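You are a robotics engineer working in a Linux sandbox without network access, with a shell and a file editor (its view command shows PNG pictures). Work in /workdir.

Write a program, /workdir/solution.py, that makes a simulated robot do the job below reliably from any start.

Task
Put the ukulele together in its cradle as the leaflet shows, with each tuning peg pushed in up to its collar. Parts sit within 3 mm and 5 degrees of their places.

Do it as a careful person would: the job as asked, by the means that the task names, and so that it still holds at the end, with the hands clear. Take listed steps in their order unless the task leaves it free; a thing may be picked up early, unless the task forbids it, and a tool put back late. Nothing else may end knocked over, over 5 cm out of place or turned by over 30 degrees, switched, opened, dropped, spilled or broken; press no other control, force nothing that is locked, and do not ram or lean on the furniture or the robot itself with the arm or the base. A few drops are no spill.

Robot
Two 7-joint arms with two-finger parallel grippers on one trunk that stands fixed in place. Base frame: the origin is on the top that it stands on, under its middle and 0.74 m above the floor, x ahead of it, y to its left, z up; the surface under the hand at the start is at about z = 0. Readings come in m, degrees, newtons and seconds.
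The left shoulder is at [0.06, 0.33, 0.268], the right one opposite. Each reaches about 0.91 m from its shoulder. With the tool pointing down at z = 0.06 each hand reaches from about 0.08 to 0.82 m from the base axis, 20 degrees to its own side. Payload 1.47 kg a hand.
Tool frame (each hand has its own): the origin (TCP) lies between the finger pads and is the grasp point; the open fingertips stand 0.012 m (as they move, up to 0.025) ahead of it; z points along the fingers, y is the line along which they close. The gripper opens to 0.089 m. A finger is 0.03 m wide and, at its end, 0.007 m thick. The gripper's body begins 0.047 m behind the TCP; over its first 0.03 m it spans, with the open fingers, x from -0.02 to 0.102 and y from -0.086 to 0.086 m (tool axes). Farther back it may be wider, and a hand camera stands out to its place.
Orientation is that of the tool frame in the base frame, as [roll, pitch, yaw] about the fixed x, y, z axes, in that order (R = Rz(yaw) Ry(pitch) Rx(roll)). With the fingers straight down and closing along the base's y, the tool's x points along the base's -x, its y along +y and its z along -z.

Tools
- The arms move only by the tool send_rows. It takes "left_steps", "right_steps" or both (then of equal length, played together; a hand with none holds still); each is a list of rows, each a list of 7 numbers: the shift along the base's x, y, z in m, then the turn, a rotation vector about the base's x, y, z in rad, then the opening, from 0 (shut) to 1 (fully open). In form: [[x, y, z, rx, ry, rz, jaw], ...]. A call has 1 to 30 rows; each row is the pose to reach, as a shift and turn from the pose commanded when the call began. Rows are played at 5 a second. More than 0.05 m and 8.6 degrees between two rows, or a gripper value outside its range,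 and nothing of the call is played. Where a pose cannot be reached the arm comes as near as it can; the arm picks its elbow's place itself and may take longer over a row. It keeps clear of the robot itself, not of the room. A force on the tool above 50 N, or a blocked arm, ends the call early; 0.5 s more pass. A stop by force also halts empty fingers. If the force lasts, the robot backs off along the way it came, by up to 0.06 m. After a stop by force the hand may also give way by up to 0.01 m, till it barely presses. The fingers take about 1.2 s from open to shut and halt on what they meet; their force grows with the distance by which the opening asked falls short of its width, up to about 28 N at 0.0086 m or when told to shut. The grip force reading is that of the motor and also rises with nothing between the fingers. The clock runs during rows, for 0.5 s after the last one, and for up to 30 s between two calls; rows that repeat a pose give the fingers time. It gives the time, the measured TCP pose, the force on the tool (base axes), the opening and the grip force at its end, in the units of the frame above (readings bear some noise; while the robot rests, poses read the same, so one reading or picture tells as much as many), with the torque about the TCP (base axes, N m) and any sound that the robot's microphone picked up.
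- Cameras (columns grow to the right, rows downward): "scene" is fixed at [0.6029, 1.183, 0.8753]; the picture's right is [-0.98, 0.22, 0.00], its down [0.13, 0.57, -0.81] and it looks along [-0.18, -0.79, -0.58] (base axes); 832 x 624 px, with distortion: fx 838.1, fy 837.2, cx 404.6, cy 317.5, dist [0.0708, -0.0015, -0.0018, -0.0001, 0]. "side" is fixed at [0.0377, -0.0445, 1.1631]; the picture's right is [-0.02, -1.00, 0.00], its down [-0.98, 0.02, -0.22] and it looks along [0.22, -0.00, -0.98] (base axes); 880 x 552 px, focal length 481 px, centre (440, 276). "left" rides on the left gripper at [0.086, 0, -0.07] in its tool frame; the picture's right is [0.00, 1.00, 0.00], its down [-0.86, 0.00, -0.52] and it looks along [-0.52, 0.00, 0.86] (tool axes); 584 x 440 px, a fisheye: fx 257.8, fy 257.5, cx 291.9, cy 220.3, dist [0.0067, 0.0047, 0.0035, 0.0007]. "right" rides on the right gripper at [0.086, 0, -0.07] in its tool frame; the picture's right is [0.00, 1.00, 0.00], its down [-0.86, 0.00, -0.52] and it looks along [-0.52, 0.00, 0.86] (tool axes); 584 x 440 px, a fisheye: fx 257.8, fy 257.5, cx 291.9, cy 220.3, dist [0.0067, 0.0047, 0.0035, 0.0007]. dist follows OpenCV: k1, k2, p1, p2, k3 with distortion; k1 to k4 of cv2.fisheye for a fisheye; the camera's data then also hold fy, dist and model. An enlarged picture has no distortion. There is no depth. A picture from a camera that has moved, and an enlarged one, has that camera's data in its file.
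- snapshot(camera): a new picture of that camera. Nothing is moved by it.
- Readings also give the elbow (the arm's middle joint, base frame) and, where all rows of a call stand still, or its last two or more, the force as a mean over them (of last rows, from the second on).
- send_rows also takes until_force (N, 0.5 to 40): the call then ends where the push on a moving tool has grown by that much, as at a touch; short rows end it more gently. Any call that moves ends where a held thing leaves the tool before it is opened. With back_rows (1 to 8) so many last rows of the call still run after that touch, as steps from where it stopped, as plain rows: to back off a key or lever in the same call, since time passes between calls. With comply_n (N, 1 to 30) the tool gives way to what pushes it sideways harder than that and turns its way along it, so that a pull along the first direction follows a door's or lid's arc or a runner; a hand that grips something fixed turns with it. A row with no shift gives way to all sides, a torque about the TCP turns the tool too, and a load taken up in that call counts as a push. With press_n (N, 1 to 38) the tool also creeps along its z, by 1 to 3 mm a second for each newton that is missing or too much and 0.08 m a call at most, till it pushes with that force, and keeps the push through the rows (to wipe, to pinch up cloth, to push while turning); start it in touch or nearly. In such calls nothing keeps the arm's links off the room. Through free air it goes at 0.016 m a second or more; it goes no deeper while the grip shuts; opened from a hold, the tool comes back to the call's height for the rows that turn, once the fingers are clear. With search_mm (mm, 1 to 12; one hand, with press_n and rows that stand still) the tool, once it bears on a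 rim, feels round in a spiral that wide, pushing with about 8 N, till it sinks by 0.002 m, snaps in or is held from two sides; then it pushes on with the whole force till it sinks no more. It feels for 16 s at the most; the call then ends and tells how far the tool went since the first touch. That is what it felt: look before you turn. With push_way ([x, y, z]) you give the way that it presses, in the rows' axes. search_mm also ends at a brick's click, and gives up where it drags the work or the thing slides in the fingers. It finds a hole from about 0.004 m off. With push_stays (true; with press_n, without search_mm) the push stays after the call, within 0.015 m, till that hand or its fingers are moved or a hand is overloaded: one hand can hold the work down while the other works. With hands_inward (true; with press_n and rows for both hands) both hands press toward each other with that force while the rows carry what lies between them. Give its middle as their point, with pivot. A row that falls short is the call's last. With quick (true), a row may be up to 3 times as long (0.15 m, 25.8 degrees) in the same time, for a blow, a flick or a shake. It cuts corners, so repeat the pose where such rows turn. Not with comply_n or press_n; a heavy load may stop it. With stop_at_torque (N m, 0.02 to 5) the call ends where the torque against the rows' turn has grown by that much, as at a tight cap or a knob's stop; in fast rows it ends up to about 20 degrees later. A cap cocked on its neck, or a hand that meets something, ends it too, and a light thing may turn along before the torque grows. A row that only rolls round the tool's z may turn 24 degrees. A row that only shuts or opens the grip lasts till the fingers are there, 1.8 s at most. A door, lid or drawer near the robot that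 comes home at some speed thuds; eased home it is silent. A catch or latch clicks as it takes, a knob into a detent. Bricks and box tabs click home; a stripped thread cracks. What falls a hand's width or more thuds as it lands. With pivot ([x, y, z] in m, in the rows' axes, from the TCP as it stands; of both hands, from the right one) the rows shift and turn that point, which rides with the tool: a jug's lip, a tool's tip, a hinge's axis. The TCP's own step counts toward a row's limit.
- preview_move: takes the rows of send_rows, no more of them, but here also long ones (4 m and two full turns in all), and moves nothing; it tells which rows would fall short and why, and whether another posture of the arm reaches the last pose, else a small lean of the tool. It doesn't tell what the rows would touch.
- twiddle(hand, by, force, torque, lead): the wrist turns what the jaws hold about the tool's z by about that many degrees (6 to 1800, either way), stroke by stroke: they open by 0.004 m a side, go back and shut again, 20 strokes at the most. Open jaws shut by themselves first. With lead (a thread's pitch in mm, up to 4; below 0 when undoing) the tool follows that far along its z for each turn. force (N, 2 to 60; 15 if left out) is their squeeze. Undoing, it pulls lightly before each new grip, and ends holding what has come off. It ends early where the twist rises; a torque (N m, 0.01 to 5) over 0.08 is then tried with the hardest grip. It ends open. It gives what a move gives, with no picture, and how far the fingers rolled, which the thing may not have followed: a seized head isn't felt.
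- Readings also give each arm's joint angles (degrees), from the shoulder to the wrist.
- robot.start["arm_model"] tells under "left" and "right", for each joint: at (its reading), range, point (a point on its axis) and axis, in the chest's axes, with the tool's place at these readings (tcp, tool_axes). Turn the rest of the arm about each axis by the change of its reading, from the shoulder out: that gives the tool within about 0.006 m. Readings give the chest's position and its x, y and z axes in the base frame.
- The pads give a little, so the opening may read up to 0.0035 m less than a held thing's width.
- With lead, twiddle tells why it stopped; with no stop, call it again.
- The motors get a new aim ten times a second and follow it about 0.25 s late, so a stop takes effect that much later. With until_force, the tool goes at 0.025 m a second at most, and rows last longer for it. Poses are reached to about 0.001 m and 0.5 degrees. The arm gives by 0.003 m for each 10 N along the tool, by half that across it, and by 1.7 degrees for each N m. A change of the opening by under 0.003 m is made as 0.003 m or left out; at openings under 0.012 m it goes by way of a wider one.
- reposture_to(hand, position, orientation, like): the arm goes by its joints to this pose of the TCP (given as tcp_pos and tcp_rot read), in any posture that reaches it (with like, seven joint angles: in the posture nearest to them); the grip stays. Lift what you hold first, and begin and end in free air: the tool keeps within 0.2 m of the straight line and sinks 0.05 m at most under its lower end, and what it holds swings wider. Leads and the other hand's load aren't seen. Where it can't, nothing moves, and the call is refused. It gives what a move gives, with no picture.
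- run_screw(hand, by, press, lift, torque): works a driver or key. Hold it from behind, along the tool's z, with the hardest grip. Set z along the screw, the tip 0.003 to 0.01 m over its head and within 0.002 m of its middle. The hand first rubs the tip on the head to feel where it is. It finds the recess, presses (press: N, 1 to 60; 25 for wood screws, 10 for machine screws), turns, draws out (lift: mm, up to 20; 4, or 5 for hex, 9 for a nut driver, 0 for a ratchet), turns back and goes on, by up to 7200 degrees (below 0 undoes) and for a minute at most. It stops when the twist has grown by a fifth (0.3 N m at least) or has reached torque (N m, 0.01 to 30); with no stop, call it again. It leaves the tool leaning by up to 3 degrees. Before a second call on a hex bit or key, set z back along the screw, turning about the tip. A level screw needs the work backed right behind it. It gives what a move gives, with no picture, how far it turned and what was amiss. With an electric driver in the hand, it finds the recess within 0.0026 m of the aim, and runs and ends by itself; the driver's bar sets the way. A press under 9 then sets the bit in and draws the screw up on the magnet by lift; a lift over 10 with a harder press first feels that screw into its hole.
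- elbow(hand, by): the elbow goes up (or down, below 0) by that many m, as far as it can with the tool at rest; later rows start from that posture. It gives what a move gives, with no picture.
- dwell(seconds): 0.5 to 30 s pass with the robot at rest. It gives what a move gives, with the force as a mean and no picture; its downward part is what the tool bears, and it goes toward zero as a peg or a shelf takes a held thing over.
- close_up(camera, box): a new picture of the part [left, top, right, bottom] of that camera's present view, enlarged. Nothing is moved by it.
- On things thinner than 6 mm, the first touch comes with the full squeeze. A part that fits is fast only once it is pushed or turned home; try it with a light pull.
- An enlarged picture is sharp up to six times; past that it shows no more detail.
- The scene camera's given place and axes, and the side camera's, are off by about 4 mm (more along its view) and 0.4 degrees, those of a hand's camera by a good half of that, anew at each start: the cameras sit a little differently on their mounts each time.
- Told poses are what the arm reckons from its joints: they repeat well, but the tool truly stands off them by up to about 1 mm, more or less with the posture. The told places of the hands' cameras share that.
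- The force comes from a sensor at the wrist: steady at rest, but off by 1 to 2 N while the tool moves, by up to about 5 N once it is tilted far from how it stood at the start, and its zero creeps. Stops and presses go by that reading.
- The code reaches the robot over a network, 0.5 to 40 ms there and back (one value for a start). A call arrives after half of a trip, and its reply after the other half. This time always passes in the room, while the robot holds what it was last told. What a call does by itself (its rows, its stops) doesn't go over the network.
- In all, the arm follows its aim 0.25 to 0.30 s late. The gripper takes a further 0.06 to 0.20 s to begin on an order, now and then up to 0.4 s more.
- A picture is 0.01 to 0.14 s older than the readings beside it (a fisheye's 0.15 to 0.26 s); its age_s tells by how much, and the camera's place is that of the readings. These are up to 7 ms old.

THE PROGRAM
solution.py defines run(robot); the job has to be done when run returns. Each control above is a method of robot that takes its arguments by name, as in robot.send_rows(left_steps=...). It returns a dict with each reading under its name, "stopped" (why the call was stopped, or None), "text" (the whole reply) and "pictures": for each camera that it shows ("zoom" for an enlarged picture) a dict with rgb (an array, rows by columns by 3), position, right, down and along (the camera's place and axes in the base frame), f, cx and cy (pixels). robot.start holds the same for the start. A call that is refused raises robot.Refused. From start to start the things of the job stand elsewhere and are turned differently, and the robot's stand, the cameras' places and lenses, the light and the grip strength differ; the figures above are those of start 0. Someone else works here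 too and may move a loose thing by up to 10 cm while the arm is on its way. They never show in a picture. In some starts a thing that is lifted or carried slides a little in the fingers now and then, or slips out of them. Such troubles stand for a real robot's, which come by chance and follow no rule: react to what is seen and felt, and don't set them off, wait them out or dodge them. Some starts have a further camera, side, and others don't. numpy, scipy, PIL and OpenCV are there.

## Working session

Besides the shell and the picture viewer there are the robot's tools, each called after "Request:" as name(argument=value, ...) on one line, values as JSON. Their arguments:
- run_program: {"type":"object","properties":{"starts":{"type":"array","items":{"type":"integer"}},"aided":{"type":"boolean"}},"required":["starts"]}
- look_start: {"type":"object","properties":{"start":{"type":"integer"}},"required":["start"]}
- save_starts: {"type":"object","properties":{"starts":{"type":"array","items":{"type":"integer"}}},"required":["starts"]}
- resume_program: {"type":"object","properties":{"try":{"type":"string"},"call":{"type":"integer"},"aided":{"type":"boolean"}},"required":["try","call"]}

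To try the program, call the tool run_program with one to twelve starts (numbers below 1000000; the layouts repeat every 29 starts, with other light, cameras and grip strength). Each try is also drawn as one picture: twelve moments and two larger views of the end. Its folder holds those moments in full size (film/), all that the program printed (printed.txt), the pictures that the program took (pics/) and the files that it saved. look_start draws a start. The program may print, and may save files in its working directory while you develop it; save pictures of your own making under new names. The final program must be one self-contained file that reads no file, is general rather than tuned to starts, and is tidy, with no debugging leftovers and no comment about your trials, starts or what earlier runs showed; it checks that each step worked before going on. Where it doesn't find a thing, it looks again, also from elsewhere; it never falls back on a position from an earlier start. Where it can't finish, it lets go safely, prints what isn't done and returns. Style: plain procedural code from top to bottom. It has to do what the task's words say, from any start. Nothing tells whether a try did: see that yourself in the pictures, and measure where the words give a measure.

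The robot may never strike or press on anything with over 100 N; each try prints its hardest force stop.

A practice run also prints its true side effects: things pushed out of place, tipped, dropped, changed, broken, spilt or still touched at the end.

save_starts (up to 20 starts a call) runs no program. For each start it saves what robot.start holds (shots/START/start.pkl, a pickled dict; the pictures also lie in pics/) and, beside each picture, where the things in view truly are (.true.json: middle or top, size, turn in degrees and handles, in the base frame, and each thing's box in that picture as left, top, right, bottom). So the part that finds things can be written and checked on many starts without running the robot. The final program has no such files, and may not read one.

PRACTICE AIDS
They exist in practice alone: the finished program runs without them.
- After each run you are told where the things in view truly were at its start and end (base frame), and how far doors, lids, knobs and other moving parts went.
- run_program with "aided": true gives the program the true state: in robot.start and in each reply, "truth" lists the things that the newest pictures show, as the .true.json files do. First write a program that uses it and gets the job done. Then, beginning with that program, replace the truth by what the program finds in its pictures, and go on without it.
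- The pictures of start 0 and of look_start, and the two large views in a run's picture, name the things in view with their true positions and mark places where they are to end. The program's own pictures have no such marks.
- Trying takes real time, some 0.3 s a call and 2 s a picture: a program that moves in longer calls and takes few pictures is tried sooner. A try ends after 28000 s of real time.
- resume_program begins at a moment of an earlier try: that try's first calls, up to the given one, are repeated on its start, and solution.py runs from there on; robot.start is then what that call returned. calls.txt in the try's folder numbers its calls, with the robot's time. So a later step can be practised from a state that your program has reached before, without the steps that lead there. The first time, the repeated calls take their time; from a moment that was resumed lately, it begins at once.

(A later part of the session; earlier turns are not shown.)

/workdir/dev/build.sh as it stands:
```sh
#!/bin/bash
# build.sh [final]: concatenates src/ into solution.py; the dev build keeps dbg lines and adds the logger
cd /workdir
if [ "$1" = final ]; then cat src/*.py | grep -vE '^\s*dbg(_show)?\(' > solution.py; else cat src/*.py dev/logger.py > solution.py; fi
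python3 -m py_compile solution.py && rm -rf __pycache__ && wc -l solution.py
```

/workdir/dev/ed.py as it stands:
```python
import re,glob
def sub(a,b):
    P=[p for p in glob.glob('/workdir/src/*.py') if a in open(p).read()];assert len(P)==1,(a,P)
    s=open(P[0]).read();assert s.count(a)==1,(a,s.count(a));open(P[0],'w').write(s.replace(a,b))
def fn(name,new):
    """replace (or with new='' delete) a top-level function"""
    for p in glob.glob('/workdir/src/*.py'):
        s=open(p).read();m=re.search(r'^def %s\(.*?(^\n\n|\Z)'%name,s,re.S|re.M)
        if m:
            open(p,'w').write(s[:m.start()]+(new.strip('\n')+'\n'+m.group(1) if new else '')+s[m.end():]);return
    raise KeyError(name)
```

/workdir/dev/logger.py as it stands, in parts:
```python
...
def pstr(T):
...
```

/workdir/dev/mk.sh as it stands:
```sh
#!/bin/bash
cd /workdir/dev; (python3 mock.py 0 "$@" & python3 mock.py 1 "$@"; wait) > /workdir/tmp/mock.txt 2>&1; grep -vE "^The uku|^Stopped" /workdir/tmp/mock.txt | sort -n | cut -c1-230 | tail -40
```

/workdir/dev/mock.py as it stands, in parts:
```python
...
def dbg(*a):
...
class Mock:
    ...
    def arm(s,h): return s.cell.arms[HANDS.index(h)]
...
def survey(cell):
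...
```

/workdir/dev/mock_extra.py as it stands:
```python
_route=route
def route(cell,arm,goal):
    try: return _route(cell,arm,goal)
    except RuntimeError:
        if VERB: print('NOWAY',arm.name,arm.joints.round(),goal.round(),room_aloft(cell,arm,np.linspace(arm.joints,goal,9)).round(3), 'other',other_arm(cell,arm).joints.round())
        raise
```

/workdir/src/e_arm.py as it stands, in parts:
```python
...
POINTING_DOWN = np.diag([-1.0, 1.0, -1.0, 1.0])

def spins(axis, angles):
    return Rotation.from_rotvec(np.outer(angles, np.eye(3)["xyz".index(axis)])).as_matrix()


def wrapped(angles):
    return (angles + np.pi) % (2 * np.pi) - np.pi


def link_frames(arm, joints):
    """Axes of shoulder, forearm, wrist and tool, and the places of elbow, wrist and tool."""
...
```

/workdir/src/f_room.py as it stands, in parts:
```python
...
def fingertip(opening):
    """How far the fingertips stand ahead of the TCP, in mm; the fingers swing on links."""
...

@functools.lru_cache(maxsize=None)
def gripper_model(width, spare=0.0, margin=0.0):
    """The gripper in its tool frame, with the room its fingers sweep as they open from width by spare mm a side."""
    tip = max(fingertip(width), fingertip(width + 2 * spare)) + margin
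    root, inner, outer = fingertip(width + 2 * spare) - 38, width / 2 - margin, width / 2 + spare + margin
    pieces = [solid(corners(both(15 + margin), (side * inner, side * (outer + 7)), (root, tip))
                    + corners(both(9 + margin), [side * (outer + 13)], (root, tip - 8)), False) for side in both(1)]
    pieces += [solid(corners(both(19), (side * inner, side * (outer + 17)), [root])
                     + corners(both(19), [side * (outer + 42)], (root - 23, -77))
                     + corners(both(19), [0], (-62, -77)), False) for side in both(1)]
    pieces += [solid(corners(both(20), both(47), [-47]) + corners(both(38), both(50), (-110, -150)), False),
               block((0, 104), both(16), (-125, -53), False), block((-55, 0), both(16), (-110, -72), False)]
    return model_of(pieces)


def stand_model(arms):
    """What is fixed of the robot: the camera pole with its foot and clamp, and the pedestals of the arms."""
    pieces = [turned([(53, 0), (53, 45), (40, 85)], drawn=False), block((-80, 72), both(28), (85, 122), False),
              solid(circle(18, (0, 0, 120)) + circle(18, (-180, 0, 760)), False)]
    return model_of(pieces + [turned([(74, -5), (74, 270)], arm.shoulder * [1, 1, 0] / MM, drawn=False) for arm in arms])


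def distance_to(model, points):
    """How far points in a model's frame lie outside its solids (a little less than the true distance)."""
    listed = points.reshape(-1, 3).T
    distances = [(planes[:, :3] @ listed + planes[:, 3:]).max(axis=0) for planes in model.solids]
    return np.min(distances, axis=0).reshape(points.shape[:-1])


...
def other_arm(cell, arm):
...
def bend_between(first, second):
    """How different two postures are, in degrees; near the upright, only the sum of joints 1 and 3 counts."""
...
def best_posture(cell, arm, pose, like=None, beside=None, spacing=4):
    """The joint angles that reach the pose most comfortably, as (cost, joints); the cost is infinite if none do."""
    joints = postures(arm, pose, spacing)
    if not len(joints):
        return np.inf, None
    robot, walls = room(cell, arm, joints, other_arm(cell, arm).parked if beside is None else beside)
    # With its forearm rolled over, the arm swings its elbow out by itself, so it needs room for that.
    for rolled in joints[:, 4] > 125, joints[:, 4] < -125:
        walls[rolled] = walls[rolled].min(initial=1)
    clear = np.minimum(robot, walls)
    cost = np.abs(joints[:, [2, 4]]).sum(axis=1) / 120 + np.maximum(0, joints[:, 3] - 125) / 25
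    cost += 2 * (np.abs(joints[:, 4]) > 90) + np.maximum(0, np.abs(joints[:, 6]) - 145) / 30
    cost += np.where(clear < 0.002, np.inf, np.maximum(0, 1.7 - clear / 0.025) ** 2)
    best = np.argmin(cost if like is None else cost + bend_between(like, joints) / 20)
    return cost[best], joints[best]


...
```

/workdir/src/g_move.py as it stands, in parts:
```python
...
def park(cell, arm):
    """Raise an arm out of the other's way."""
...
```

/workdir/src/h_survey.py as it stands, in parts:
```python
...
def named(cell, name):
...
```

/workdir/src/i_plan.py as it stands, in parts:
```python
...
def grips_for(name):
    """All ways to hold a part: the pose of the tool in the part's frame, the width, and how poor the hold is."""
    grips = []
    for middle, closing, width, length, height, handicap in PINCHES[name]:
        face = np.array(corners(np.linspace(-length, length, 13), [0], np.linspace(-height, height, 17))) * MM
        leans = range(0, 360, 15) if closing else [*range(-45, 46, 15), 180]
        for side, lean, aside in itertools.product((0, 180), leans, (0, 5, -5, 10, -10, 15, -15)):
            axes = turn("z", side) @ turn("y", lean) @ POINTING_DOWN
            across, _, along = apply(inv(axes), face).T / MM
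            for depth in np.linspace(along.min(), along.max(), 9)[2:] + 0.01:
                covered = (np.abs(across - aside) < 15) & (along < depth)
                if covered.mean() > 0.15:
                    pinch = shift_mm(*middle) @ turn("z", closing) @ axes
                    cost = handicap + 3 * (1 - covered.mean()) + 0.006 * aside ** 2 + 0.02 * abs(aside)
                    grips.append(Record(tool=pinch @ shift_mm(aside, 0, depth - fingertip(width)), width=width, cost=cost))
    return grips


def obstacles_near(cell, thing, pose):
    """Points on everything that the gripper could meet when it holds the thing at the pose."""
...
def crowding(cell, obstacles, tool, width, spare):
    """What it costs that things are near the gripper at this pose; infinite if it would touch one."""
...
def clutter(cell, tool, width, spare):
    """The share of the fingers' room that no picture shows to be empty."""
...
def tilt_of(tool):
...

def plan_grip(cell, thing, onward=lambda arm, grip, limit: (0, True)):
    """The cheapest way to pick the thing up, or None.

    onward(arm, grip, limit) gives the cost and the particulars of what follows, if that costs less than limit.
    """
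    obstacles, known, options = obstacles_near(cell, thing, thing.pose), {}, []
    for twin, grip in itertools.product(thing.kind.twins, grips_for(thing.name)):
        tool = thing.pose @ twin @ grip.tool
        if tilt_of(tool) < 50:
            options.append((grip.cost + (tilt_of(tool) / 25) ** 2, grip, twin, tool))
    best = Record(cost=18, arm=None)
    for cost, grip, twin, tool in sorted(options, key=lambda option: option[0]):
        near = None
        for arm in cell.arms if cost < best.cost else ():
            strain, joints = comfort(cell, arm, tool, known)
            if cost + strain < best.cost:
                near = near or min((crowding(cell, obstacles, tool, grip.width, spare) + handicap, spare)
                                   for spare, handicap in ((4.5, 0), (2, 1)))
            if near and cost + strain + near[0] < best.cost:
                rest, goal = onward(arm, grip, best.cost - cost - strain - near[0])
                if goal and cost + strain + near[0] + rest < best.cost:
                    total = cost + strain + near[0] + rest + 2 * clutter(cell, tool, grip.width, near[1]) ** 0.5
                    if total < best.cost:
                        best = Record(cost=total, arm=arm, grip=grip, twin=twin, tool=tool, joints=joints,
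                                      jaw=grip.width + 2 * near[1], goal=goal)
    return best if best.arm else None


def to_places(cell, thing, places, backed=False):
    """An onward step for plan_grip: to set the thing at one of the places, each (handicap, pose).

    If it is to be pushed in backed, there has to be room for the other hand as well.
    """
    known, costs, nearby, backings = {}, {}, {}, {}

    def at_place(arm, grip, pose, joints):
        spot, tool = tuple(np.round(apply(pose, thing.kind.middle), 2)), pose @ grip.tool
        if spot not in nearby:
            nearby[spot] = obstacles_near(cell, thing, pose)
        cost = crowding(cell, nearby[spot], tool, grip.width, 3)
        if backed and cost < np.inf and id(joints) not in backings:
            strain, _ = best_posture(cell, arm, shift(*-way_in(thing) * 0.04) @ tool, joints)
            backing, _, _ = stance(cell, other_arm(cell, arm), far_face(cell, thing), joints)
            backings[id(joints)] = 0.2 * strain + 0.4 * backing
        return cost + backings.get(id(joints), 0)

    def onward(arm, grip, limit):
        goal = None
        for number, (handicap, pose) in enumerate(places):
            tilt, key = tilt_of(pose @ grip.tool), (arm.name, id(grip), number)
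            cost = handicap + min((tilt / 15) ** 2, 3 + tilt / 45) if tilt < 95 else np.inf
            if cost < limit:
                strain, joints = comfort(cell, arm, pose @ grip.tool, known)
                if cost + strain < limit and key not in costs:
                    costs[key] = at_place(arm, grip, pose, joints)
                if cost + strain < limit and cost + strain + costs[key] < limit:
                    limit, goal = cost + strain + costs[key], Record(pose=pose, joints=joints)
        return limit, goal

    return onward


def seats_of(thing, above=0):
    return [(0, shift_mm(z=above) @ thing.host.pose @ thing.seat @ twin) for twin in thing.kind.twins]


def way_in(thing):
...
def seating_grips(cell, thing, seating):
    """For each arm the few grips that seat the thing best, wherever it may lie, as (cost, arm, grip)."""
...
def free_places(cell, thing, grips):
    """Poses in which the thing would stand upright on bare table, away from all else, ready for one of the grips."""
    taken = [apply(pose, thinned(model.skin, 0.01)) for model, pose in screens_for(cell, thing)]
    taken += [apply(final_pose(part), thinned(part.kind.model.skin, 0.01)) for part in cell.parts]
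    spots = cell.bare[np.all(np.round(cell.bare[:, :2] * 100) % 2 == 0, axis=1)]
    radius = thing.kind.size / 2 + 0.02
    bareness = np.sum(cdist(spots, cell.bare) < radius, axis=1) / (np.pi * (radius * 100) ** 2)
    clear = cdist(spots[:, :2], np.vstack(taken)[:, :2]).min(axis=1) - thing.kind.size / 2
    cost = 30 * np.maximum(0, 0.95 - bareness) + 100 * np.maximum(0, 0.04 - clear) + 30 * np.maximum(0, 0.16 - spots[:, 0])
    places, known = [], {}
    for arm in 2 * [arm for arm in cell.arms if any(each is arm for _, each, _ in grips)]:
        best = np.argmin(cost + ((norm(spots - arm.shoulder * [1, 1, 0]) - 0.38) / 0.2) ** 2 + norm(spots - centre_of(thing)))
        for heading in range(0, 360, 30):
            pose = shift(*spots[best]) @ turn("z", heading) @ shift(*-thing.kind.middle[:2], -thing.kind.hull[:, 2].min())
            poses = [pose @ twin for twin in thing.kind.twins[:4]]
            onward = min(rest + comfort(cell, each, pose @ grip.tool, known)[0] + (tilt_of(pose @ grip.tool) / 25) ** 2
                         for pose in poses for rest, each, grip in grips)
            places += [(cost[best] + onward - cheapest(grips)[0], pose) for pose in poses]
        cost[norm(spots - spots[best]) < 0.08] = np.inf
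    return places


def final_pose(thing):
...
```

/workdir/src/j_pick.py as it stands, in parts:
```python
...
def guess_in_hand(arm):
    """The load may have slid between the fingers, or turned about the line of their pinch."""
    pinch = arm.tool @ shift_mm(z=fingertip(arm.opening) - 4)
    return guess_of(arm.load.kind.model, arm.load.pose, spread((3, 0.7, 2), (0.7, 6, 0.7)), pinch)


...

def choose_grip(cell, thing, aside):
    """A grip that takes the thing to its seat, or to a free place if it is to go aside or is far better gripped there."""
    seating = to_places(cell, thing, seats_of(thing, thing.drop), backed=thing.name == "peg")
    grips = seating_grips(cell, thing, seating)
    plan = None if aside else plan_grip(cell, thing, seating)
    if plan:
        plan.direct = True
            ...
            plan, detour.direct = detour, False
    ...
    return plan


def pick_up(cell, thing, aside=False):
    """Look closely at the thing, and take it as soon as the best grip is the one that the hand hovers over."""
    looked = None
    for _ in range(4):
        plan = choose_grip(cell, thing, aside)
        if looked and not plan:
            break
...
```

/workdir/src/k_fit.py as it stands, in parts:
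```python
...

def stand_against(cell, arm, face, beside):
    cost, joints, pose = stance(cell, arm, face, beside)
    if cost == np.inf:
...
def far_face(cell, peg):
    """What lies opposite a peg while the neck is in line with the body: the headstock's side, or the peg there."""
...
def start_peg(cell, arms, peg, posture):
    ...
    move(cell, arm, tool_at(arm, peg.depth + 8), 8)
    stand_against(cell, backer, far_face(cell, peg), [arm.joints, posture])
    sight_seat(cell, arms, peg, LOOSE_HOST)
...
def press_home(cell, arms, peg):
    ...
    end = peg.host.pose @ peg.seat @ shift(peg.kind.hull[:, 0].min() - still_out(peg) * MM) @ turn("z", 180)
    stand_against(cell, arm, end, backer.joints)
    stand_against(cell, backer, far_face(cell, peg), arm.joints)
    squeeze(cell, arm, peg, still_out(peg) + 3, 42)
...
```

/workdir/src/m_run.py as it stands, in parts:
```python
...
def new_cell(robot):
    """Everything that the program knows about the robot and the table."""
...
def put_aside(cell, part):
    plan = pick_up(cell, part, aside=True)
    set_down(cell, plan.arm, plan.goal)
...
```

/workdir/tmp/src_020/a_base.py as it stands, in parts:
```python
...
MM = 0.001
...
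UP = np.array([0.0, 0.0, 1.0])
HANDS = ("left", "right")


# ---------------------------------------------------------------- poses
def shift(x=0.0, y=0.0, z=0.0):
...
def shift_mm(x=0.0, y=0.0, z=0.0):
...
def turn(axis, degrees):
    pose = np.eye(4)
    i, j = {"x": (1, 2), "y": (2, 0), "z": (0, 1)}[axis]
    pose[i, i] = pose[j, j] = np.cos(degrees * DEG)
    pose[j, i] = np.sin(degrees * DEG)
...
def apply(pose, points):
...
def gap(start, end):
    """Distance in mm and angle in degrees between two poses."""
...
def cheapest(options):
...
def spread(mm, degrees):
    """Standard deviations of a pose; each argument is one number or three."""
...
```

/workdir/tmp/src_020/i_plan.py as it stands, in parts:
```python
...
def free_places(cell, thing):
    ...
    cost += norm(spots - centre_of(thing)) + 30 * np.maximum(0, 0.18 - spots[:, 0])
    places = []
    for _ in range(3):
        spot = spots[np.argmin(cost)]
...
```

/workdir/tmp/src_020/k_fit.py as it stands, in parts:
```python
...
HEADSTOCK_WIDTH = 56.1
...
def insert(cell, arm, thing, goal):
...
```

```bash
cat /tmp/bash_jobs.1000/6ec299b0b286/stdout /tmp/bash_jobs.1000/6ec299b0b286/stderr
```

```text
1 118s 287 bra:r10 nec:l2 sou:l5 ros:l4 bri:r3 <plan saddle> <there is no grip on the saddle @ pick_up> <plan saddle> <there is no grip on the saddle @ pick_up> <plan saddle> <there is no grip on the saddle @ pick_up> <plan saddle
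3 172s 574 bra:r2 nec:l2 sou:l3 ros:l6 bri:r2 <the right arm has no clear way @ pick_up/inspect/step_aside/travel/fly/route/route/balk> sad:r10 str:l5 fre:r3 peg:l*F7 peg:l4 /r6 peg:l*F7 peg:l4 /r6 peg:r7 peg:r6
6 178s 478 bra:l3 nec:l2 sou:l5 ros:r1 bri:r6 sad:r4 str:r12 fre:l3 peg:r*F8 peg:r9 <the right arm did not arrive: mock: falls short @ start_peg/move/balk> peg:r13 <the right arm did not arrive: mock: falls short @ start_peg/move/
7 146s 362 bra:l6 nec:l2 sou:l4 ros:r2 bri:r3 sad:r12 <the right arm cannot reach @ bring_to_seat/step_aside/travel/balk> sad:r12 <the right arm cannot reach @ bring_to_seat/step_aside/travel/balk> sad:r12 <the right arm cannot re
8 207s 481 bra:l4 str:l*F5 nec:l2 sou:l5 ros:r7 bri:r5 sad:r8 str:l4 fre:l3 peg:r*F8 peg:r9 <the right arm did not arrive: mock: falls short @ start_peg/move/balk> peg:r13 <the right arm did not arrive: mock: falls short @ start_p
22 185s 466 bra:l3 sad:l*F6 nec:l2 sou:l4 ros:r4 bri:r5 sad:l6 str:r16 fre:l3 peg:r13 <the right arm did not arrive: mock: falls short @ start_peg/move/balk> peg:r17 <the right arm did not arrive: mock: falls short @ start_peg/mov
23 147s 574 bra:l3 nec:l2 sou:l3 ros:r1 bri:l5 sad:r6 str:l6 fre:r3 peg:l*F7 peg:l4 /r6 peg:l*F5 peg:l4 /r6 peg:r7 peg:r6
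26 193s 598 bra:r7 sad:l*F6 nec:l2 sou:l3 ros:l7 bri:r7 sad:r5 str:l4 fre:l3 peg:r9 /l5 peg:r*F8 peg:l5 /r7 peg:r*F6 peg:r5 peg:r6
```

```bash
cd /workdir/dev && cat > u4.py <<'E'
# u4.py layout step: state just before that step (earlier parts fitted); prints the plan
from mock import *
import mock
def state(lay,step):
    mock.LAY=lay;m=Mock(lay);cell=new_cell(m);mock.survey(cell)
    for p in cell.parts[:step]: p.pose,p.fitted=final_pose(p),True
    for a in cell.arms: park(cell,a)
    return cell,cell.parts[step]
if __name__=='__main__':
  for a in sys.argv[1:]:
    lay,step=map(int,a.split(':'));cell,t=state(lay,step);t0=time.time()
    seating=to_places(cell,t,seats_of(t,t.drop),backed=t.name=='peg');G=seating_grips(cell,t,seating);t1=time.time()
    print(a,t.name,pstr(t.pose),'body',cell.things[1].pose[:2,3],[(round(c,1),x.name[0]) for c,x,g in G])
    def show(tag,p): print('  ',tag,*([p.arm.name,round(p.cost,1),pstr(p.grip.tool),p.joints.round(),p.goal.joints.round(),pstr(p.goal.pose)] if p else []),f'{time.time()-t1:.0f}s')
    show('direct',plan_grip(cell,t,seating))
    if G: P=free_places(cell,t,G);print('   places',np.round([min(c for c,_ in P[i:i+len(P)//4]) for i in range(0,len(P),len(P)//4)],1));show('detour',plan_grip(cell,t,to_places(cell,t,P)))
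E
(python3 u4.py 1:5 7:5 > /tmp/o1 2>&1 & python3 u4.py 8:8 22:6 > /tmp/o2 2>&1; wait; cat /tmp/o1 /tmp/o2 | sed 's/np.float64//g' | cut -c1-250)
```

```text
1:5 saddle [151.6, 114.44, 2.0][90.0, 0.0, 19.0] body [0.27 0.13] [((4.5), 'l'), ((4.5), 'l'), ((4.5), 'l'), ((2.7), 'r'), ((2.7), 'r'), ((2.7), 'r')]
   direct 1s
   places [4.4 2.5 3.7 3.1]
   detour 2s
7:5 saddle [97.0, 40.0, 16.0][0.0, 0.0, 120.0] body [0.32 0.18] [((4.4), 'l'), ((4.4), 'l'), ((4.4), 'l'), ((2.8), 'r'), ((2.8), 'r'), ((2.8), 'r')]
   direct right 12.4 [-0.0, -5.29, 21.17][-180.0, 30.0, -90.0] [ 76.  21.  -3. 128.  26.  57.  24.] [ 32.  30.  32. 119.   3.   9. 144.] [320.0, 231.65, 82.3][0.0, 0.0, 0.0] 1s
   places [2.8 2.2 3.6 1.5]
   detour right 12.6 [0.0, 7.64, -31.24][0.0, -30.0, 90.0] [ 76.  21.  -3. 128.  26.  57.  24.] [ 75.  24.  16. 124. -54.  47. -48.] [160.0, 140.0, -0.0][-180.0, 0.0, -90.0] 4s
8:8 peg [264.77, -382.0, 20.0][0.0, 0.0, 0.0] body [0.27 0.13] [((7.9), 'r'), ((7.9), 'r'), ((8.0), 'r')]
   direct 2s
   places [1.2 1.2 1.2 1.3]
   detour right 8.0 [-18.23, -0.0, 24.07][180.0, 15.0, -0.0] [-11. -18.  -2. 170.  -6.  43.  -8.] [ -9.  12.   4. 139. -14.  42. -24.] [440.66, -379.62, 5.7][0.0, 0.0, 30.0] 5s
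22:6 string guide [110.0, -250.0, 16.0][0.0, 0.0, 139.0] body [0.27 0.13] [((2.8), 'l'), ((2.8), 'l'), ((2.8), 'l'), ((4.5), 'r'), ((4.5), 'r'), ((4.5), 'r')]
   direct right 15.9 [-0.0, -9.88, -35.12][0.0, -30.0, -90.0] [ 59. -18.  -7. 176.  -0.  52.   4.] [ 54.  -5.  -2. 148. -20.  63. -24.] [270.0, -165.85, 57.35][180.0, 0.0, 0.0] 1s
   places [0.9 3.2 1.6 3. ]
   detour right 14.0 [-0.0, -7.78, 15.47][-180.0, 30.0, -90.0] [ 59. -18.  -7. 176.  -0.  52.   4.] [ 24.  20.   5. 128.  31.  52.  36.] [360.0, -60.0, 16.0][0.0, 0.0, 60.0] 2s
```

```bash
cd /workdir/dev && cat > /tmp/e.py <<'E'
import sys; sys.path.insert(0,'/workdir/dev')
from ed import *
fn('comfort','''
def comfort(cell, arm, tool, lead_in=np.zeros(3)):
    """The best posture, as (cost, joints), for a tool pose that is reached from above and then along the lead-in."""
    cost, joints = best_posture(cell, arm, tool)
    before = joints
    for height in np.linspace(0, max(0.08, 0.145 - tool[2, 3]), 3)[0 if lead_in.any() else 1:]:
        if cost < np.inf:
            after, (strain, before) = before, best_posture(cell, arm, shift(*height * UP - lead_in) @ tool, before)
            cost = max(cost, strain) if strain < np.inf and bend_between(before, after) < 45 else np.inf
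    balks = sum(hand is arm and np.all(np.less(gap(tool, pose), extent)) for hand, pose, extent in cell.balked)
    return cost + 4 * balks + 0.4 * np.any(np.greater(gap(arm.tool, tool), (120, 20))), joints


def rough_comfort(cell, arm, tool, known):
    """The cost of a tool pose's best posture, remembered in known for all poses that are much the same."""
    key = arm.name, *np.round(tool[:3] * [8, 8, 8, 60]).ravel()
    if key not in known:
        known[key] = best_posture(cell, arm, tool)[0]
    return known[key]
''')
fn('plan_grip','''
def plan_grip(cell, thing, onward=lambda arm, grip, limit: (0, True)):
    """The cheapest way to pick the thing up, or None.

    onward(arm, grip, limit) gives the cost and the particulars of what follows, if that costs less than limit.
    """
    obstacles, known, options = obstacles_near(cell, thing, thing.pose), {}, []
    for twin, grip in itertools.product(thing.kind.twins, grips_for(thing.name)):
        tool = thing.pose @ twin @ grip.tool
        for arm in cell.arms if tilt_of(tool) < 50 else ():
            cost = grip.cost + (tilt_of(tool) / 25) ** 2
            options.append((cost + rough_comfort(cell, arm, tool, known), cost, arm, grip, twin, tool))
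    best = Record(cost=18, arm=None)
    for rough, cost, arm, grip, twin, tool in sorted(options, key=lambda option: option[0]):
        if rough >= best.cost:
            break
        near, spare = min((crowding(cell, obstacles, tool, grip.width, spare) + handicap, spare)
                          for spare, handicap in ((4.5, 0), (2, 1)))
        rest, goal = onward(arm, grip, best.cost - rough - near) if rough + near < best.cost else (0, None)
        if goal:
            strain, joints = comfort(cell, arm, tool)
            cost += strain + near + rest + 2 * clutter(cell, tool, grip.width, spare) ** 0.5
            if cost < best.cost:
                best = Record(cost=cost, arm=arm, grip=grip, twin=twin, tool=tool, joints=joints,
                              jaw=grip.width + 2 * spare, goal=goal)
    return best if best.arm else None
''')
fn('to_places','''
def to_places(cell, thing, places, backed=False):
    """An onward step for plan_grip: to set the thing at one of the places, each (handicap, pose).

    If it is to be pushed in from the side and backed, there has to be room for the other hand as well.
    """
    known, goals, nearby, backings = {}, {}, {}, {}

    def goal_at(arm, grip, pose):
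        spot, tool = tuple(np.round(apply(pose, thing.kind.middle), 2)), pose @ grip.tool
        if spot not in nearby:
            nearby[spot] = obstacles_near(cell, thing, pose)
        goal = Record(cost=crowding(cell, nearby[spot], tool, grip.width, 3), pose=pose)
        if goal.cost < np.inf:
            strain, goal.joints = comfort(cell, arm, tool, backed * 0.04 * way_in(thing))
            goal.cost += strain
        if goal.cost < np.inf and backed:
            key = arm.name, *np.round(goal.joints / 5)
            if key not in backings:
                backings[key] = stance(cell, other_arm(cell, arm), far_faces(cell, thing), goal.joints)[0]
            goal.cost += 0.4 * backings[key]
        return goal

    def onward(arm, grip, limit):
        best = None
        for number, (handicap, pose) in enumerate(places):
            tilt, key = tilt_of(pose @ grip.tool), (arm.name, id(grip), number)
            cost = handicap + min((tilt / 15) ** 2, 3 + tilt / 45)
            if tilt < 95 and cost < limit and cost + rough_comfort(cell, arm, pose @ grip.tool, known) < limit:
                if key not in goals:
                    goals[key] = goal_at(arm, grip, pose)
                if cost + goals[key].cost < limit:
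                    limit, best = cost + goals[key].cost, goals[key]
        return limit, best

    return onward
''')
sub("rest + comfort(cell, each, pose @ grip.tool, known)[0] +","rest + rough_comfort(cell, each, pose @ grip.tool, known) +")
fn('stance','''
@functools.lru_cache(maxsize=None)
def stances():
    """Poses of the tool, as (handicap, pose), whose shut fingers stand against the y-z plane from the side of +x."""
    options = []
    for heading, along, outward in itertools.product((0, 90, 180, 270), range(-60, 61, 15), (0, 16)):
        axes = turn("y", outward) @ turn("x", along) @ turn("z", heading) @ POINTING_DOWN @ shift_mm(z=8 - fingertip(0))
        fingers = apply(axes, gripper_model(0).skin) / MM
        options.append((abs(along) / 40 + outward / 14, shift_mm(-fingers[fingers[:, 2] < 4, 0].min()) @ axes))
    return sorted(options, key=lambda option: option[0])


def stance(cell, arm, faces, beside):
    """The best way to stand shut fingers against one of some faces, each given by a frame whose x points out of it.

    beside lists postures of the other arm. Gives (cost, joints above the place, face, tool pose).
    """
    best = np.inf, None, None, None
    for face, (handicap, against) in itertools.product(faces, stances()):
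        pose = face @ against
        cost = handicap + 2 * (face is not faces[0]) + 0.7 * (gap(arm.tool, pose)[1] > 5)
        strain, joints = best_posture(cell, arm, pose, beside=beside) if cost < best[0] else (np.inf, None)
        if cost + strain < best[0]:
            above, lifted = best_posture(cell, arm, shift(*face[:3, 0] * 0.007 + 0.07 * UP) @ pose, joints, beside)
            if cost + above < best[0] and bend_between(joints, lifted) < 45:
                best = cost + max(strain, above), lifted, face, pose
    return best
''')
sub('''def stand_against(cell, arm, face, beside):
    cost, joints, pose = stance(cell, arm, face, beside)''','''def stand_against(cell, arm, faces, beside):
    cost, joints, face, pose = stance(cell, arm, faces, beside)''')
fn('far_face','''
def far_faces(cell, peg):
    """Where a peg may be backed, the neck being in line with the body: on the peg opposite, else on the headstock."""
    face = final_pose(peg) @ shift_mm(HEADSTOCK_WIDTH)
    face[2, 3] = (peg.host.pose @ peg.seat)[2, 3]
    if any(other.fitted and other.seat[0, 3] == peg.seat[0, 3] for other in named(cell, "peg")):
        return [face @ shift(-peg.kind.hull[:, 0].min())]
    return [face @ shift_mm(y=y) for y in (0, -18, 18)]
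''')
sub("stand_against(cell, backer, far_face(cell, peg), [arm.joints, posture])","stand_against(cell, backer, far_faces(cell, peg), [arm.joints, posture])")
sub("stand_against(cell, backer, far_face(cell, peg), arm.joints)","stand_against(cell, backer, far_faces(cell, peg), arm.joints)")
sub("stand_against(cell, arm, end, backer.joints)","stand_against(cell, arm, [end], backer.joints)")
E
python3 /tmp/e.py; (python3 u4.py 1:5 7:5 17:8 > /tmp/o1 2>&1 & python3 u4.py 8:8 8:9 8:10 > /tmp/o2 2>&1; wait; cat /tmp/o1 /tmp/o2 | sed 's/np.float64//g' | grep -v places | cut -c1-200)
```

```text
1:5 saddle [151.6, 114.44, 2.0][90.0, 0.0, 19.0] body [0.27 0.13] [((4.5), 'l'), ((4.5), 'l'), ((4.5), 'l'), ((2.7), 'r'), ((2.7), 'r'), ((2.7), 'r')]
   direct 1s
   detour 3s
7:5 saddle [97.0, 40.0, 16.0][0.0, 0.0, 120.0] body [0.32 0.18] [((4.4), 'l'), ((4.4), 'l'), ((4.4), 'l'), ((2.8), 'r'), ((2.8), 'r'), ((2.8), 'r')]
   direct right 10.0 [0.0, 16.92, 16.52][180.0, 15.0, 90.0] [ 69.  12.   9. 138.  14.  41.  36.] [ 67.  55.   3.  54.  -8.  85. -20.] [320.0, 231.65, 82.3][0.0, 0.0, 0.0] 1s
   detour right 10.7 [-0.0, -16.39, -30.53][0.0, -15.0, -90.0] [ 69.  12.   9. 138.  14.  41.  36.] [ 82.  21.   2. 127. -29.  34. -72.] [160.0, 140.0, -0.0][180.0, 0.0, 90.0] 5s
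17:8 peg [314.76, -382.0, 20.0][0.0, 0.0, 0.0] body [0.32 0.13] [((3.8), 'l'), ((3.8), 'l'), ((4.0), 'l'), ((6.8), 'r'), ((6.9), 'r'), ((7.2), 'r')]
   direct right 10.0 [-19.28, 0.0, 20.14][180.0, -15.0, 180.0] [-78. -28.  75. 160.  34.  50. 144.] [  62.  -20.  -40.  161.   -8.   48. -148.] [291.95, -206.55, 48.85][0.0, 0.0, 0.0] 2s
   detour left 6.7 [-0.8, 0.59, 21.51][-180.0, -15.0, -90.0] [ 68.  62.   2.  56.   5.  48. -24.] [  70.   27.    5.  115.   11.   49. -144.] [159.62, -140.66, 5.7][0.0, 0.0, -120.0] 7s
8:8 peg [264.77, -382.0, 20.0][0.0, 0.0, 0.0] body [0.27 0.13] [((6.4), 'l'), ((6.6), 'l'), ((6.7), 'l'), ((7.5), 'r'), ((7.7), 'r'), ((7.8), 'r')]
   direct right 11.2 [-19.28, 0.0, 20.14][180.0, -15.0, 180.0] [-29. -21.  19. 171.   5.  43. 164.] [  47.  -27.  -20.  170.   -2.   49. -148.] [241.95, -206.55, 48.85][0.0, 0.0, 0.0] 2s
   detour left 7.4 [-0.8, 4.48, -21.92][0.0, 15.0, 90.0] [ 72.  59.   1.  63.   5.  44. -20.] [  -3.   11.    0.  140.   20.   39. -140.] [440.66, 319.62, 5.7][180.0, 0.0, -30.0] 8s
8:9 peg [344.76, -382.0, 20.0][0.0, 0.0, 0.0] body [0.27 0.13] [((7.0), 'l'), ((7.1), 'l'), ((7.1), 'l'), ((9.7), 'r'), ((9.7), 'r'), ((10.1), 'r')]
   direct right 12.1 [-19.5, 0.0, -20.93][0.0, 0.0, 0.0] [-13. -14.   2. 169.   1.  25. -12.] [  88.  -16.  -52.  158.  157.  -34. -124.] [241.95, -251.35, 48.85][180.0, 0.0, 0.0] 1s
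   detour right 7.2 [-19.5, 0.0, 21.93][180.0, 0.0, -0.0] [-13. -14.   2. 169.   1.  25. -12.] [ -22.   12.    2.  140.   -1.   27. -140.] [439.62, -459.34, 5.7][0.0, 0.0, 120.0] 8s
8:10 peg [264.77, -438.0, 20.0][0.0, 0.0, 0.0] body [0.27 0.13] [((3.2), 'l'), ((3.2), 'l'), ((3.2), 'l'), ((3.8), 'r'), ((3.8), 'r'), ((3.8), 'r')]
   direct right 7.8 [-19.5, 0.0, 20.93][180.0, 0.0, 180.0] [ 93.  79. -99. 173.  80.  80. 100.] [ 22. -18.   4. 165.   2.  33.  24.] [298.05, -206.55, 48.85][0.0, 0.0, -180.0] 2s
   detour right 7.2 [-19.5, 0.0, 21.93][180.0, 0.0, 180.0] [ 93.  80. -99. 173.  80.  81. 100.] [-33.   9.   3. 146.  -1.  26.   0.] [379.34, -519.62, 5.7][0.0, 0.0, 150.0] 8s
```

```bash
cd /workdir/dev && python3 - <<'E'
from ed import *
sub('''    cost += 2 * (np.abs(joints[:, 4]) > 90) + np.maximum(0, np.abs(joints[:, 6]) - 145) / 30
''','''    cost += 3 * (np.abs(joints[:, 4]) > 100) + np.maximum(0, np.abs(joints[:, [2, 6]]) - [50, 145]).sum(axis=1) / 30
''')
sub("spread((3, 0.7, 2), (0.7, 6, 0.7)), pinch)","spread((3, 0.7, 2), (1.5, 6, 1)), pinch)")
E
cat > u5.py <<'E'
from u4 import *
cell,t=state(1,5);obs=obstacles_near(cell,t,t.pose);n=0
for twin,g in itertools.product(t.kind.twins,grips_for('saddle')):
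    tool=t.pose@twin@g.tool
    if tilt_of(tool)<20 and g.width>30:
        c=crowding(cell,obs,tool,g.width,2)
        if c<np.inf and twin is t.kind.twins[0]:
            r=[]
            for _,S in seats_of(t):
                T=S@g.tool;r.append((round(tilt_of(T)),round(crowding(cell,obstacles_near(cell,t,S),T,g.width,3),1),[round(comfort(cell,a,T)[0],1) for a in cell.arms]))
            if any(x[1]<np.inf for x in r): print(pstr(g.tool),round(g.cost,1),round(c,1),[round(comfort(cell,a,tool)[0],1) for a in cell.arms],[x for x in r if x[1]<np.inf])
            n+=1
print(n)
E
python3 u5.py | sed 's/np.float64//g' | cut -c1-220 | tail
```

```text
0
```

```bash
cd /workdir/dev && timeout 560 ./mk.sh 8 17; cd .. && dev/build.sh
```

```text
2000 solution.py
```

```bash
cd /workdir/dev && pkill -f mock.py; cat ../tmp/mock.txt | cut -c1-200; (timeout 300 python3 -u mock.py 0 17 -v | grep --line-buffered -E "^(plan|TROU|NOWAY|stance)" | while read l; do echo "$SECONDS $l"; done | cut -c1-150 > /tmp/o1); tail -32 /tmp/o1
```

```text
The ukulele is assembled.
8 463s 646 bra:l4 str:l*F4 nec:l2 sou:l5 ros:r8 bri:r5 sad:r7 str:l4 fre:l3 peg:r11 /l8 peg:r*F7 peg:l10 /r7 peg:r9 /l5 peg:r9 <the left arm has no clear way @ start_peg/stand_against/travel/fly/route
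25042 plan brace left True 3.38 1.06 10 19.0 [-0.0, 0.0, -28.8][0.0, 0.0, 180.0] [69.0, 40.0, 5.0, 94.0, -4.0, 46.0, 16.0]
25045 plan brace left True 2.98 1.06 10 19.0 [-0.0, 0.0, -28.8][0.0, 0.0, 180.0] [69.0, 40.0, 5.0, 94.0, -4.0, 46.0, 16.0]
25050 plan neck left True 2.58 1.36 38.32 47.32 [130.0, 0.0, 17.76][180.0, 0.0, -0.0] [46.0, 41.0, 3.0, 86.0, -2.0, 53.0, -40.0]
25051 plan neck left True 2.18 1.36 38.32 47.32 [130.0, 0.0, 17.76][180.0, 0.0, -0.0] [46.0, 41.0, 3.0, 86.0, -2.0, 53.0, -40.0]
25053 plan soundboard left True 3.83 0.0 62.2 71.2 [-51.65, 0.0, 20.33][180.0, 0.0, 180.0] [-35.0, -8.0, 4.0, 162.0, 1.0, 25.0, 76.0]
25054 plan soundboard left True 3.43 0.0 62.2 71.2 [-51.65, 0.0, 20.33][180.0, 0.0, 180.0] [-35.0, -8.0, 4.0, 162.0, 1.0, 25.0, 76.0]
25069 plan rosette right True 1.56 0.35 57.8 66.8 [0.0, 0.0, 15.99][180.0, 0.0, -0.0] [-19.0, 24.0, 1.0, 121.0, -1.0, 34.0, 56.0]
25084 plan rosette right True 1.16 0.35 57.8 66.8 [0.0, 0.0, 15.99][180.0, 0.0, -0.0] [-19.0, 24.0, 1.0, 121.0, -1.0, 34.0, 56.0]
25099 plan bridge right True 8.45 2.73 24 33.0 [2.16, -0.0, 22.87][180.0, 15.0, -0.0] [81.0, -25.0, -3.0, 177.0, -3.0, 43.0, 0.0]
25112 plan bridge right True 8.07 2.21 24 33.0 [6.99, -0.0, 21.57][180.0, 15.0, -0.0] [81.0, -23.0, -3.0, 176.0, -3.0, 42.0, 0.0]
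25117 plan saddle right True 4.86 2.14 4 13.0 [-0.0, 0.0, -34.5][0.0, 0.0, 180.0] [10.0, -6.0, -10.0, 163.0, -3.0, 23.0, 140.0]
25121 plan saddle right True 4.86 2.14 4 13.0 [-0.0, 0.0, -34.5][0.0, 0.0, 180.0] [10.0, -6.0, -10.0, 163.0, -3.0, 23.0, 140.0]
25127 plan string guide left True 6.12 2.3 6 15.0 [5.0, -0.0, 18.62][180.0, 0.0, -0.0] [67.0, -6.0, 9.0, 162.0, 2.0, 24.0, 140.0]
25131 plan string guide left True 5.83 2.13 6 15.0 [0.0, 0.0, -34.62][0.0, 0.0, 0.0] [88.0, -5.0, -12.0, 161.0, -3.0, 24.0, 144.0]
25135 plan fretboard left True 3.17 1.36 40.7 49.7 [0.0, 0.0, 20.4][180.0, 0.0, -0.0] [23.0, 16.0, -0.0, 132.0, 0.0, 32.0, -68.0]
25138 plan fretboard left True 2.77 1.36 40.7 49.7 [0.0, 0.0, 20.4][180.0, 0.0, -0.0] [23.0, 16.0, -0.0, 132.0, 0.0, 32.0, -68.0]
25165 plan peg left False 6.66 2.81 54.5 63.5 [-0.8, 0.59, 21.51][-180.0, -15.0, -90.0] [68.0, 62.0, 2.0, 56.0, 5.0, 48.0, -24.0]
25189 plan peg left False 6.26 2.81 54.5 63.5 [-0.8, 0.59, 21.51][-180.0, -15.0, -90.0] [68.0, 62.0, 2.0, 56.0, 5.0, 48.0, -24.0]
25216 plan peg left False 2.13 0.35 21 30.0 [-19.5, 0.0, -21.93][0.0, 0.0, 180.0] [78.0, 19.0, -1.0, 129.0, 1.0, 31.0, 136.0]
25236 plan peg left False 1.42 0.35 21 30.0 [-19.5, 0.0, -21.93][0.0, 0.0, 180.0] [78.0, 19.0, -1.0, 129.0, 1.0, 31.0, 136.0]
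25257 plan peg left False 1.42 0.35 21 30.0 [-19.5, 0.0, -21.93][0.0, 0.0, 180.0] [78.0, 19.0, -1.0, 129.0, 1.0, 31.0, 136.0]
25280 plan peg left False 1.42 0.35 21 30.0 [-19.5, 0.0, -21.93][0.0, 0.0, 180.0] [78.0, 19.0, -1.0, 129.0, 1.0, 31.0, 136.0]
25302 plan peg left False 1.42 0.35 21 30.0 [-19.5, 0.0, -21.93][0.0, 0.0, 180.0] [78.0, 19.0, -1.0, 129.0, 1.0, 31.0, 136.0]
25325 plan peg left False 1.42 0.35 21 30.0 [-19.5, 0.0, -21.93][0.0, 0.0, 180.0] [78.0, 19.0, -1.0, 129.0, 1.0, 31.0, 136.0]
25325 TROUBLE no grip brings the peg to its seat @ install/fetch
```

```bash
cd /workdir/dev && cat > /tmp/e.py <<'E'
import sys; sys.path.insert(0,'/workdir/dev')
from ed import *
fn('seating_grips','''
def seating_of(cell, thing):
    """The onward step that seats a thing, and for each arm the grip that does it best, as (cost, arm, grip)."""
    seating = Record(onward=to_places(cell, thing, seats_of(thing, thing.drop), thing.name == "peg"), best=[])
    for arm in cell.arms:
        best = 14, arm, None
        for grip in grips_for(thing.name):
            rest, goal = seating.onward(arm, grip, best[0] - grip.cost - 0.3)
            best = (grip.cost + rest, arm, grip) if goal else best
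        seating.best += [best] if best[2] else []
    return seating
''')
sub('''width=width, cost=cost))
    return grips
''','''width=width, cost=cost))
    return sorted(grips, key=lambda grip: grip.cost)
''')
sub('''    places, known = [], {}
    for arm in 2 * [arm for arm in cell.arms if any(each is arm for _, each, _ in grips)]:''','''    places = []
    for _, arm, _ in 2 * grips:''')
sub('''            onward = min(rest + rough_comfort(cell, each, pose @ grip.tool, known) + (tilt_of(pose @ grip.tool) / 25) ** 2
                         for pose in poses for rest, each, grip in grips)
''','''            onward = min(rest + comfort(cell, each, pose @ grip.tool)[0] if tilt_of(pose @ grip.tool) < 50 else np.inf
                         for pose in poses for rest, each, grip in grips)
''')
fn('choose_grip','''
def choose_grip(cell, thing, seating, aside):
    """A grip that takes the thing to its seat, or to a free place if it is to go aside or is far better gripped there."""
    plan = None if aside else plan_grip(cell, thing, seating.onward)
    if plan:
        plan.direct = True
    if seating.best and (not plan or plan.cost > cheapest(seating.best)[0] + 5):
        detour = plan_grip(cell, thing, to_places(cell, thing, free_places(cell, thing, seating.best)))
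        if detour and (not plan or detour.cost + max(2.5, cheapest(seating.best)[0] - 1) < plan.cost):
            plan, detour.direct = detour, False
    dbg("plan", thing.name, *([plan.arm.name, plan.direct, plan.cost, plan.grip.cost, plan.grip.width, plan.jaw, pstr(plan.grip.tool), plan.joints.round()] if plan else []))
    return plan
''')
sub("def pick_up(cell, thing, aside=False):","def pick_up(cell, thing, seating, aside=False):")
sub("plan = choose_grip(cell, thing, aside)","plan = choose_grip(cell, thing, seating, aside)")
sub("pick_up(cell, part, aside=True)","pick_up(cell, part, seating_of(cell, part), aside=True)")
sub('''    for _ in range(4):
        plan = pick_up(cell, part)
''','''    seating = seating_of(cell, part)
    for _ in range(4):
        plan = pick_up(cell, part, seating)
''')
fn('spins','''
def spins(axis, angles):
    """Rotation matrices about one axis, for many angles in rad."""
    matrices, (i, j) = np.tile(np.eye(3), (len(angles), 1, 1)), PLANES[axis]
    matrices[:, i, i] = matrices[:, j, j] = np.cos(angles)
    matrices[:, j, i] = np.sin(angles)
    matrices[:, i, j] = -matrices[:, j, i]
    return matrices
''')
sub('''    i, j = {"x": (1, 2), "y": (2, 0), "z": (0, 1)}[axis]
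''','''    i, j = PLANES[axis]
''')
sub('''HANDS = ("left", "right")
''','''HANDS = ("left", "right")
PLANES = {"x": (1, 2), "y": (2, 0), "z": (0, 1)}
''')
E
python3 /tmp/e.py; timeout 500 python3 -m cProfile -o /tmp/prof mock.py 0 17 | cut -c1-250; python3 -c "
import pstats;pstats.Stats('/tmp/prof').sort_stats('tottime').print_stats(12)" | tail -16 | cut -c1-150
```

```text
The ukulele is assembled.
17 214s 600 bra:l3 nec:l2 sou:l3 ros:r1 bri:r8 sad:r5 str:l6 fre:l3 peg:r10 /l8 peg:r*F6 peg:l5 /r7 peg:r6 <the left arm has no clear way @ start_peg/stand_against/travel/fly/route/route/balk> peg:r6 peg:r*F6 peg:r4

   ncalls  tottime  percall  cumtime  percall filename:lineno(function)
   211575   29.848    0.000   40.932    0.000 /workdir/src/f_room.py:38(distance_to)
  3201194   23.895    0.000   23.895    0.000 {method 'reduce' of 'numpy.ufunc' objects}
     8842   11.758    0.001   11.758    0.001 {method 'argsort' of 'numpy.ndarray' objects}
    69738   11.184    0.000   11.184    0.000 {built-in method scipy.spatial._distance_pybind.cdist_euclidean}
    74930    9.886    0.000   36.247    0.000 /workdir/src/e_arm.py:41(postures)
  1312554    9.632    0.000   22.846    0.000 /workdir/src/e_arm.py:11(spins)
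    69703    8.989    0.000  102.550    0.001 /workdir/src/f_room.py:82(room)
   139406    6.230    0.000   28.684    0.000 /workdir/src/f_room.py:62(all_balls)
   139649    5.476    0.000   20.916    0.000 /workdir/src/e_arm.py:24(link_frames)
   277125    4.910    0.000    4.997    0.000 /workdir/src/a_base.py:52(apply)
```

```bash
cd /workdir && dev/build.sh && wc -l solution.py src/*.py && cat dev/build.sh
```

```text
2005 solution.py
  2005 solution.py
    92 src/a_base.py
    80 src/b_shape.py
   125 src/c_parts.py
    53 src/c_parts2.py
   184 src/d_fit.py
   149 src/d_look.py
    64 src/e_arm.py
   131 src/f_room.py
   189 src/g_move.py
   144 src/h_survey.py
   197 src/i_plan.py
   165 src/j_pick.py
   217 src/k_fit.py
   150 src/m_run.py
  3945 total
#!/bin/bash
# build.sh [final]: concatenates src/ into solution.py; the dev build keeps dbg lines and adds the logger
cd /workdir
if [ "$1" = final ]; then cat src/*.py | grep -vE '^\s*dbg(_show)?\(' > solution.py; else cat src/*.py dev/logger.py > solution.py; fi
python3 -m py_compile solution.py && rm -rf __pycache__ && wc -l solution.py
```

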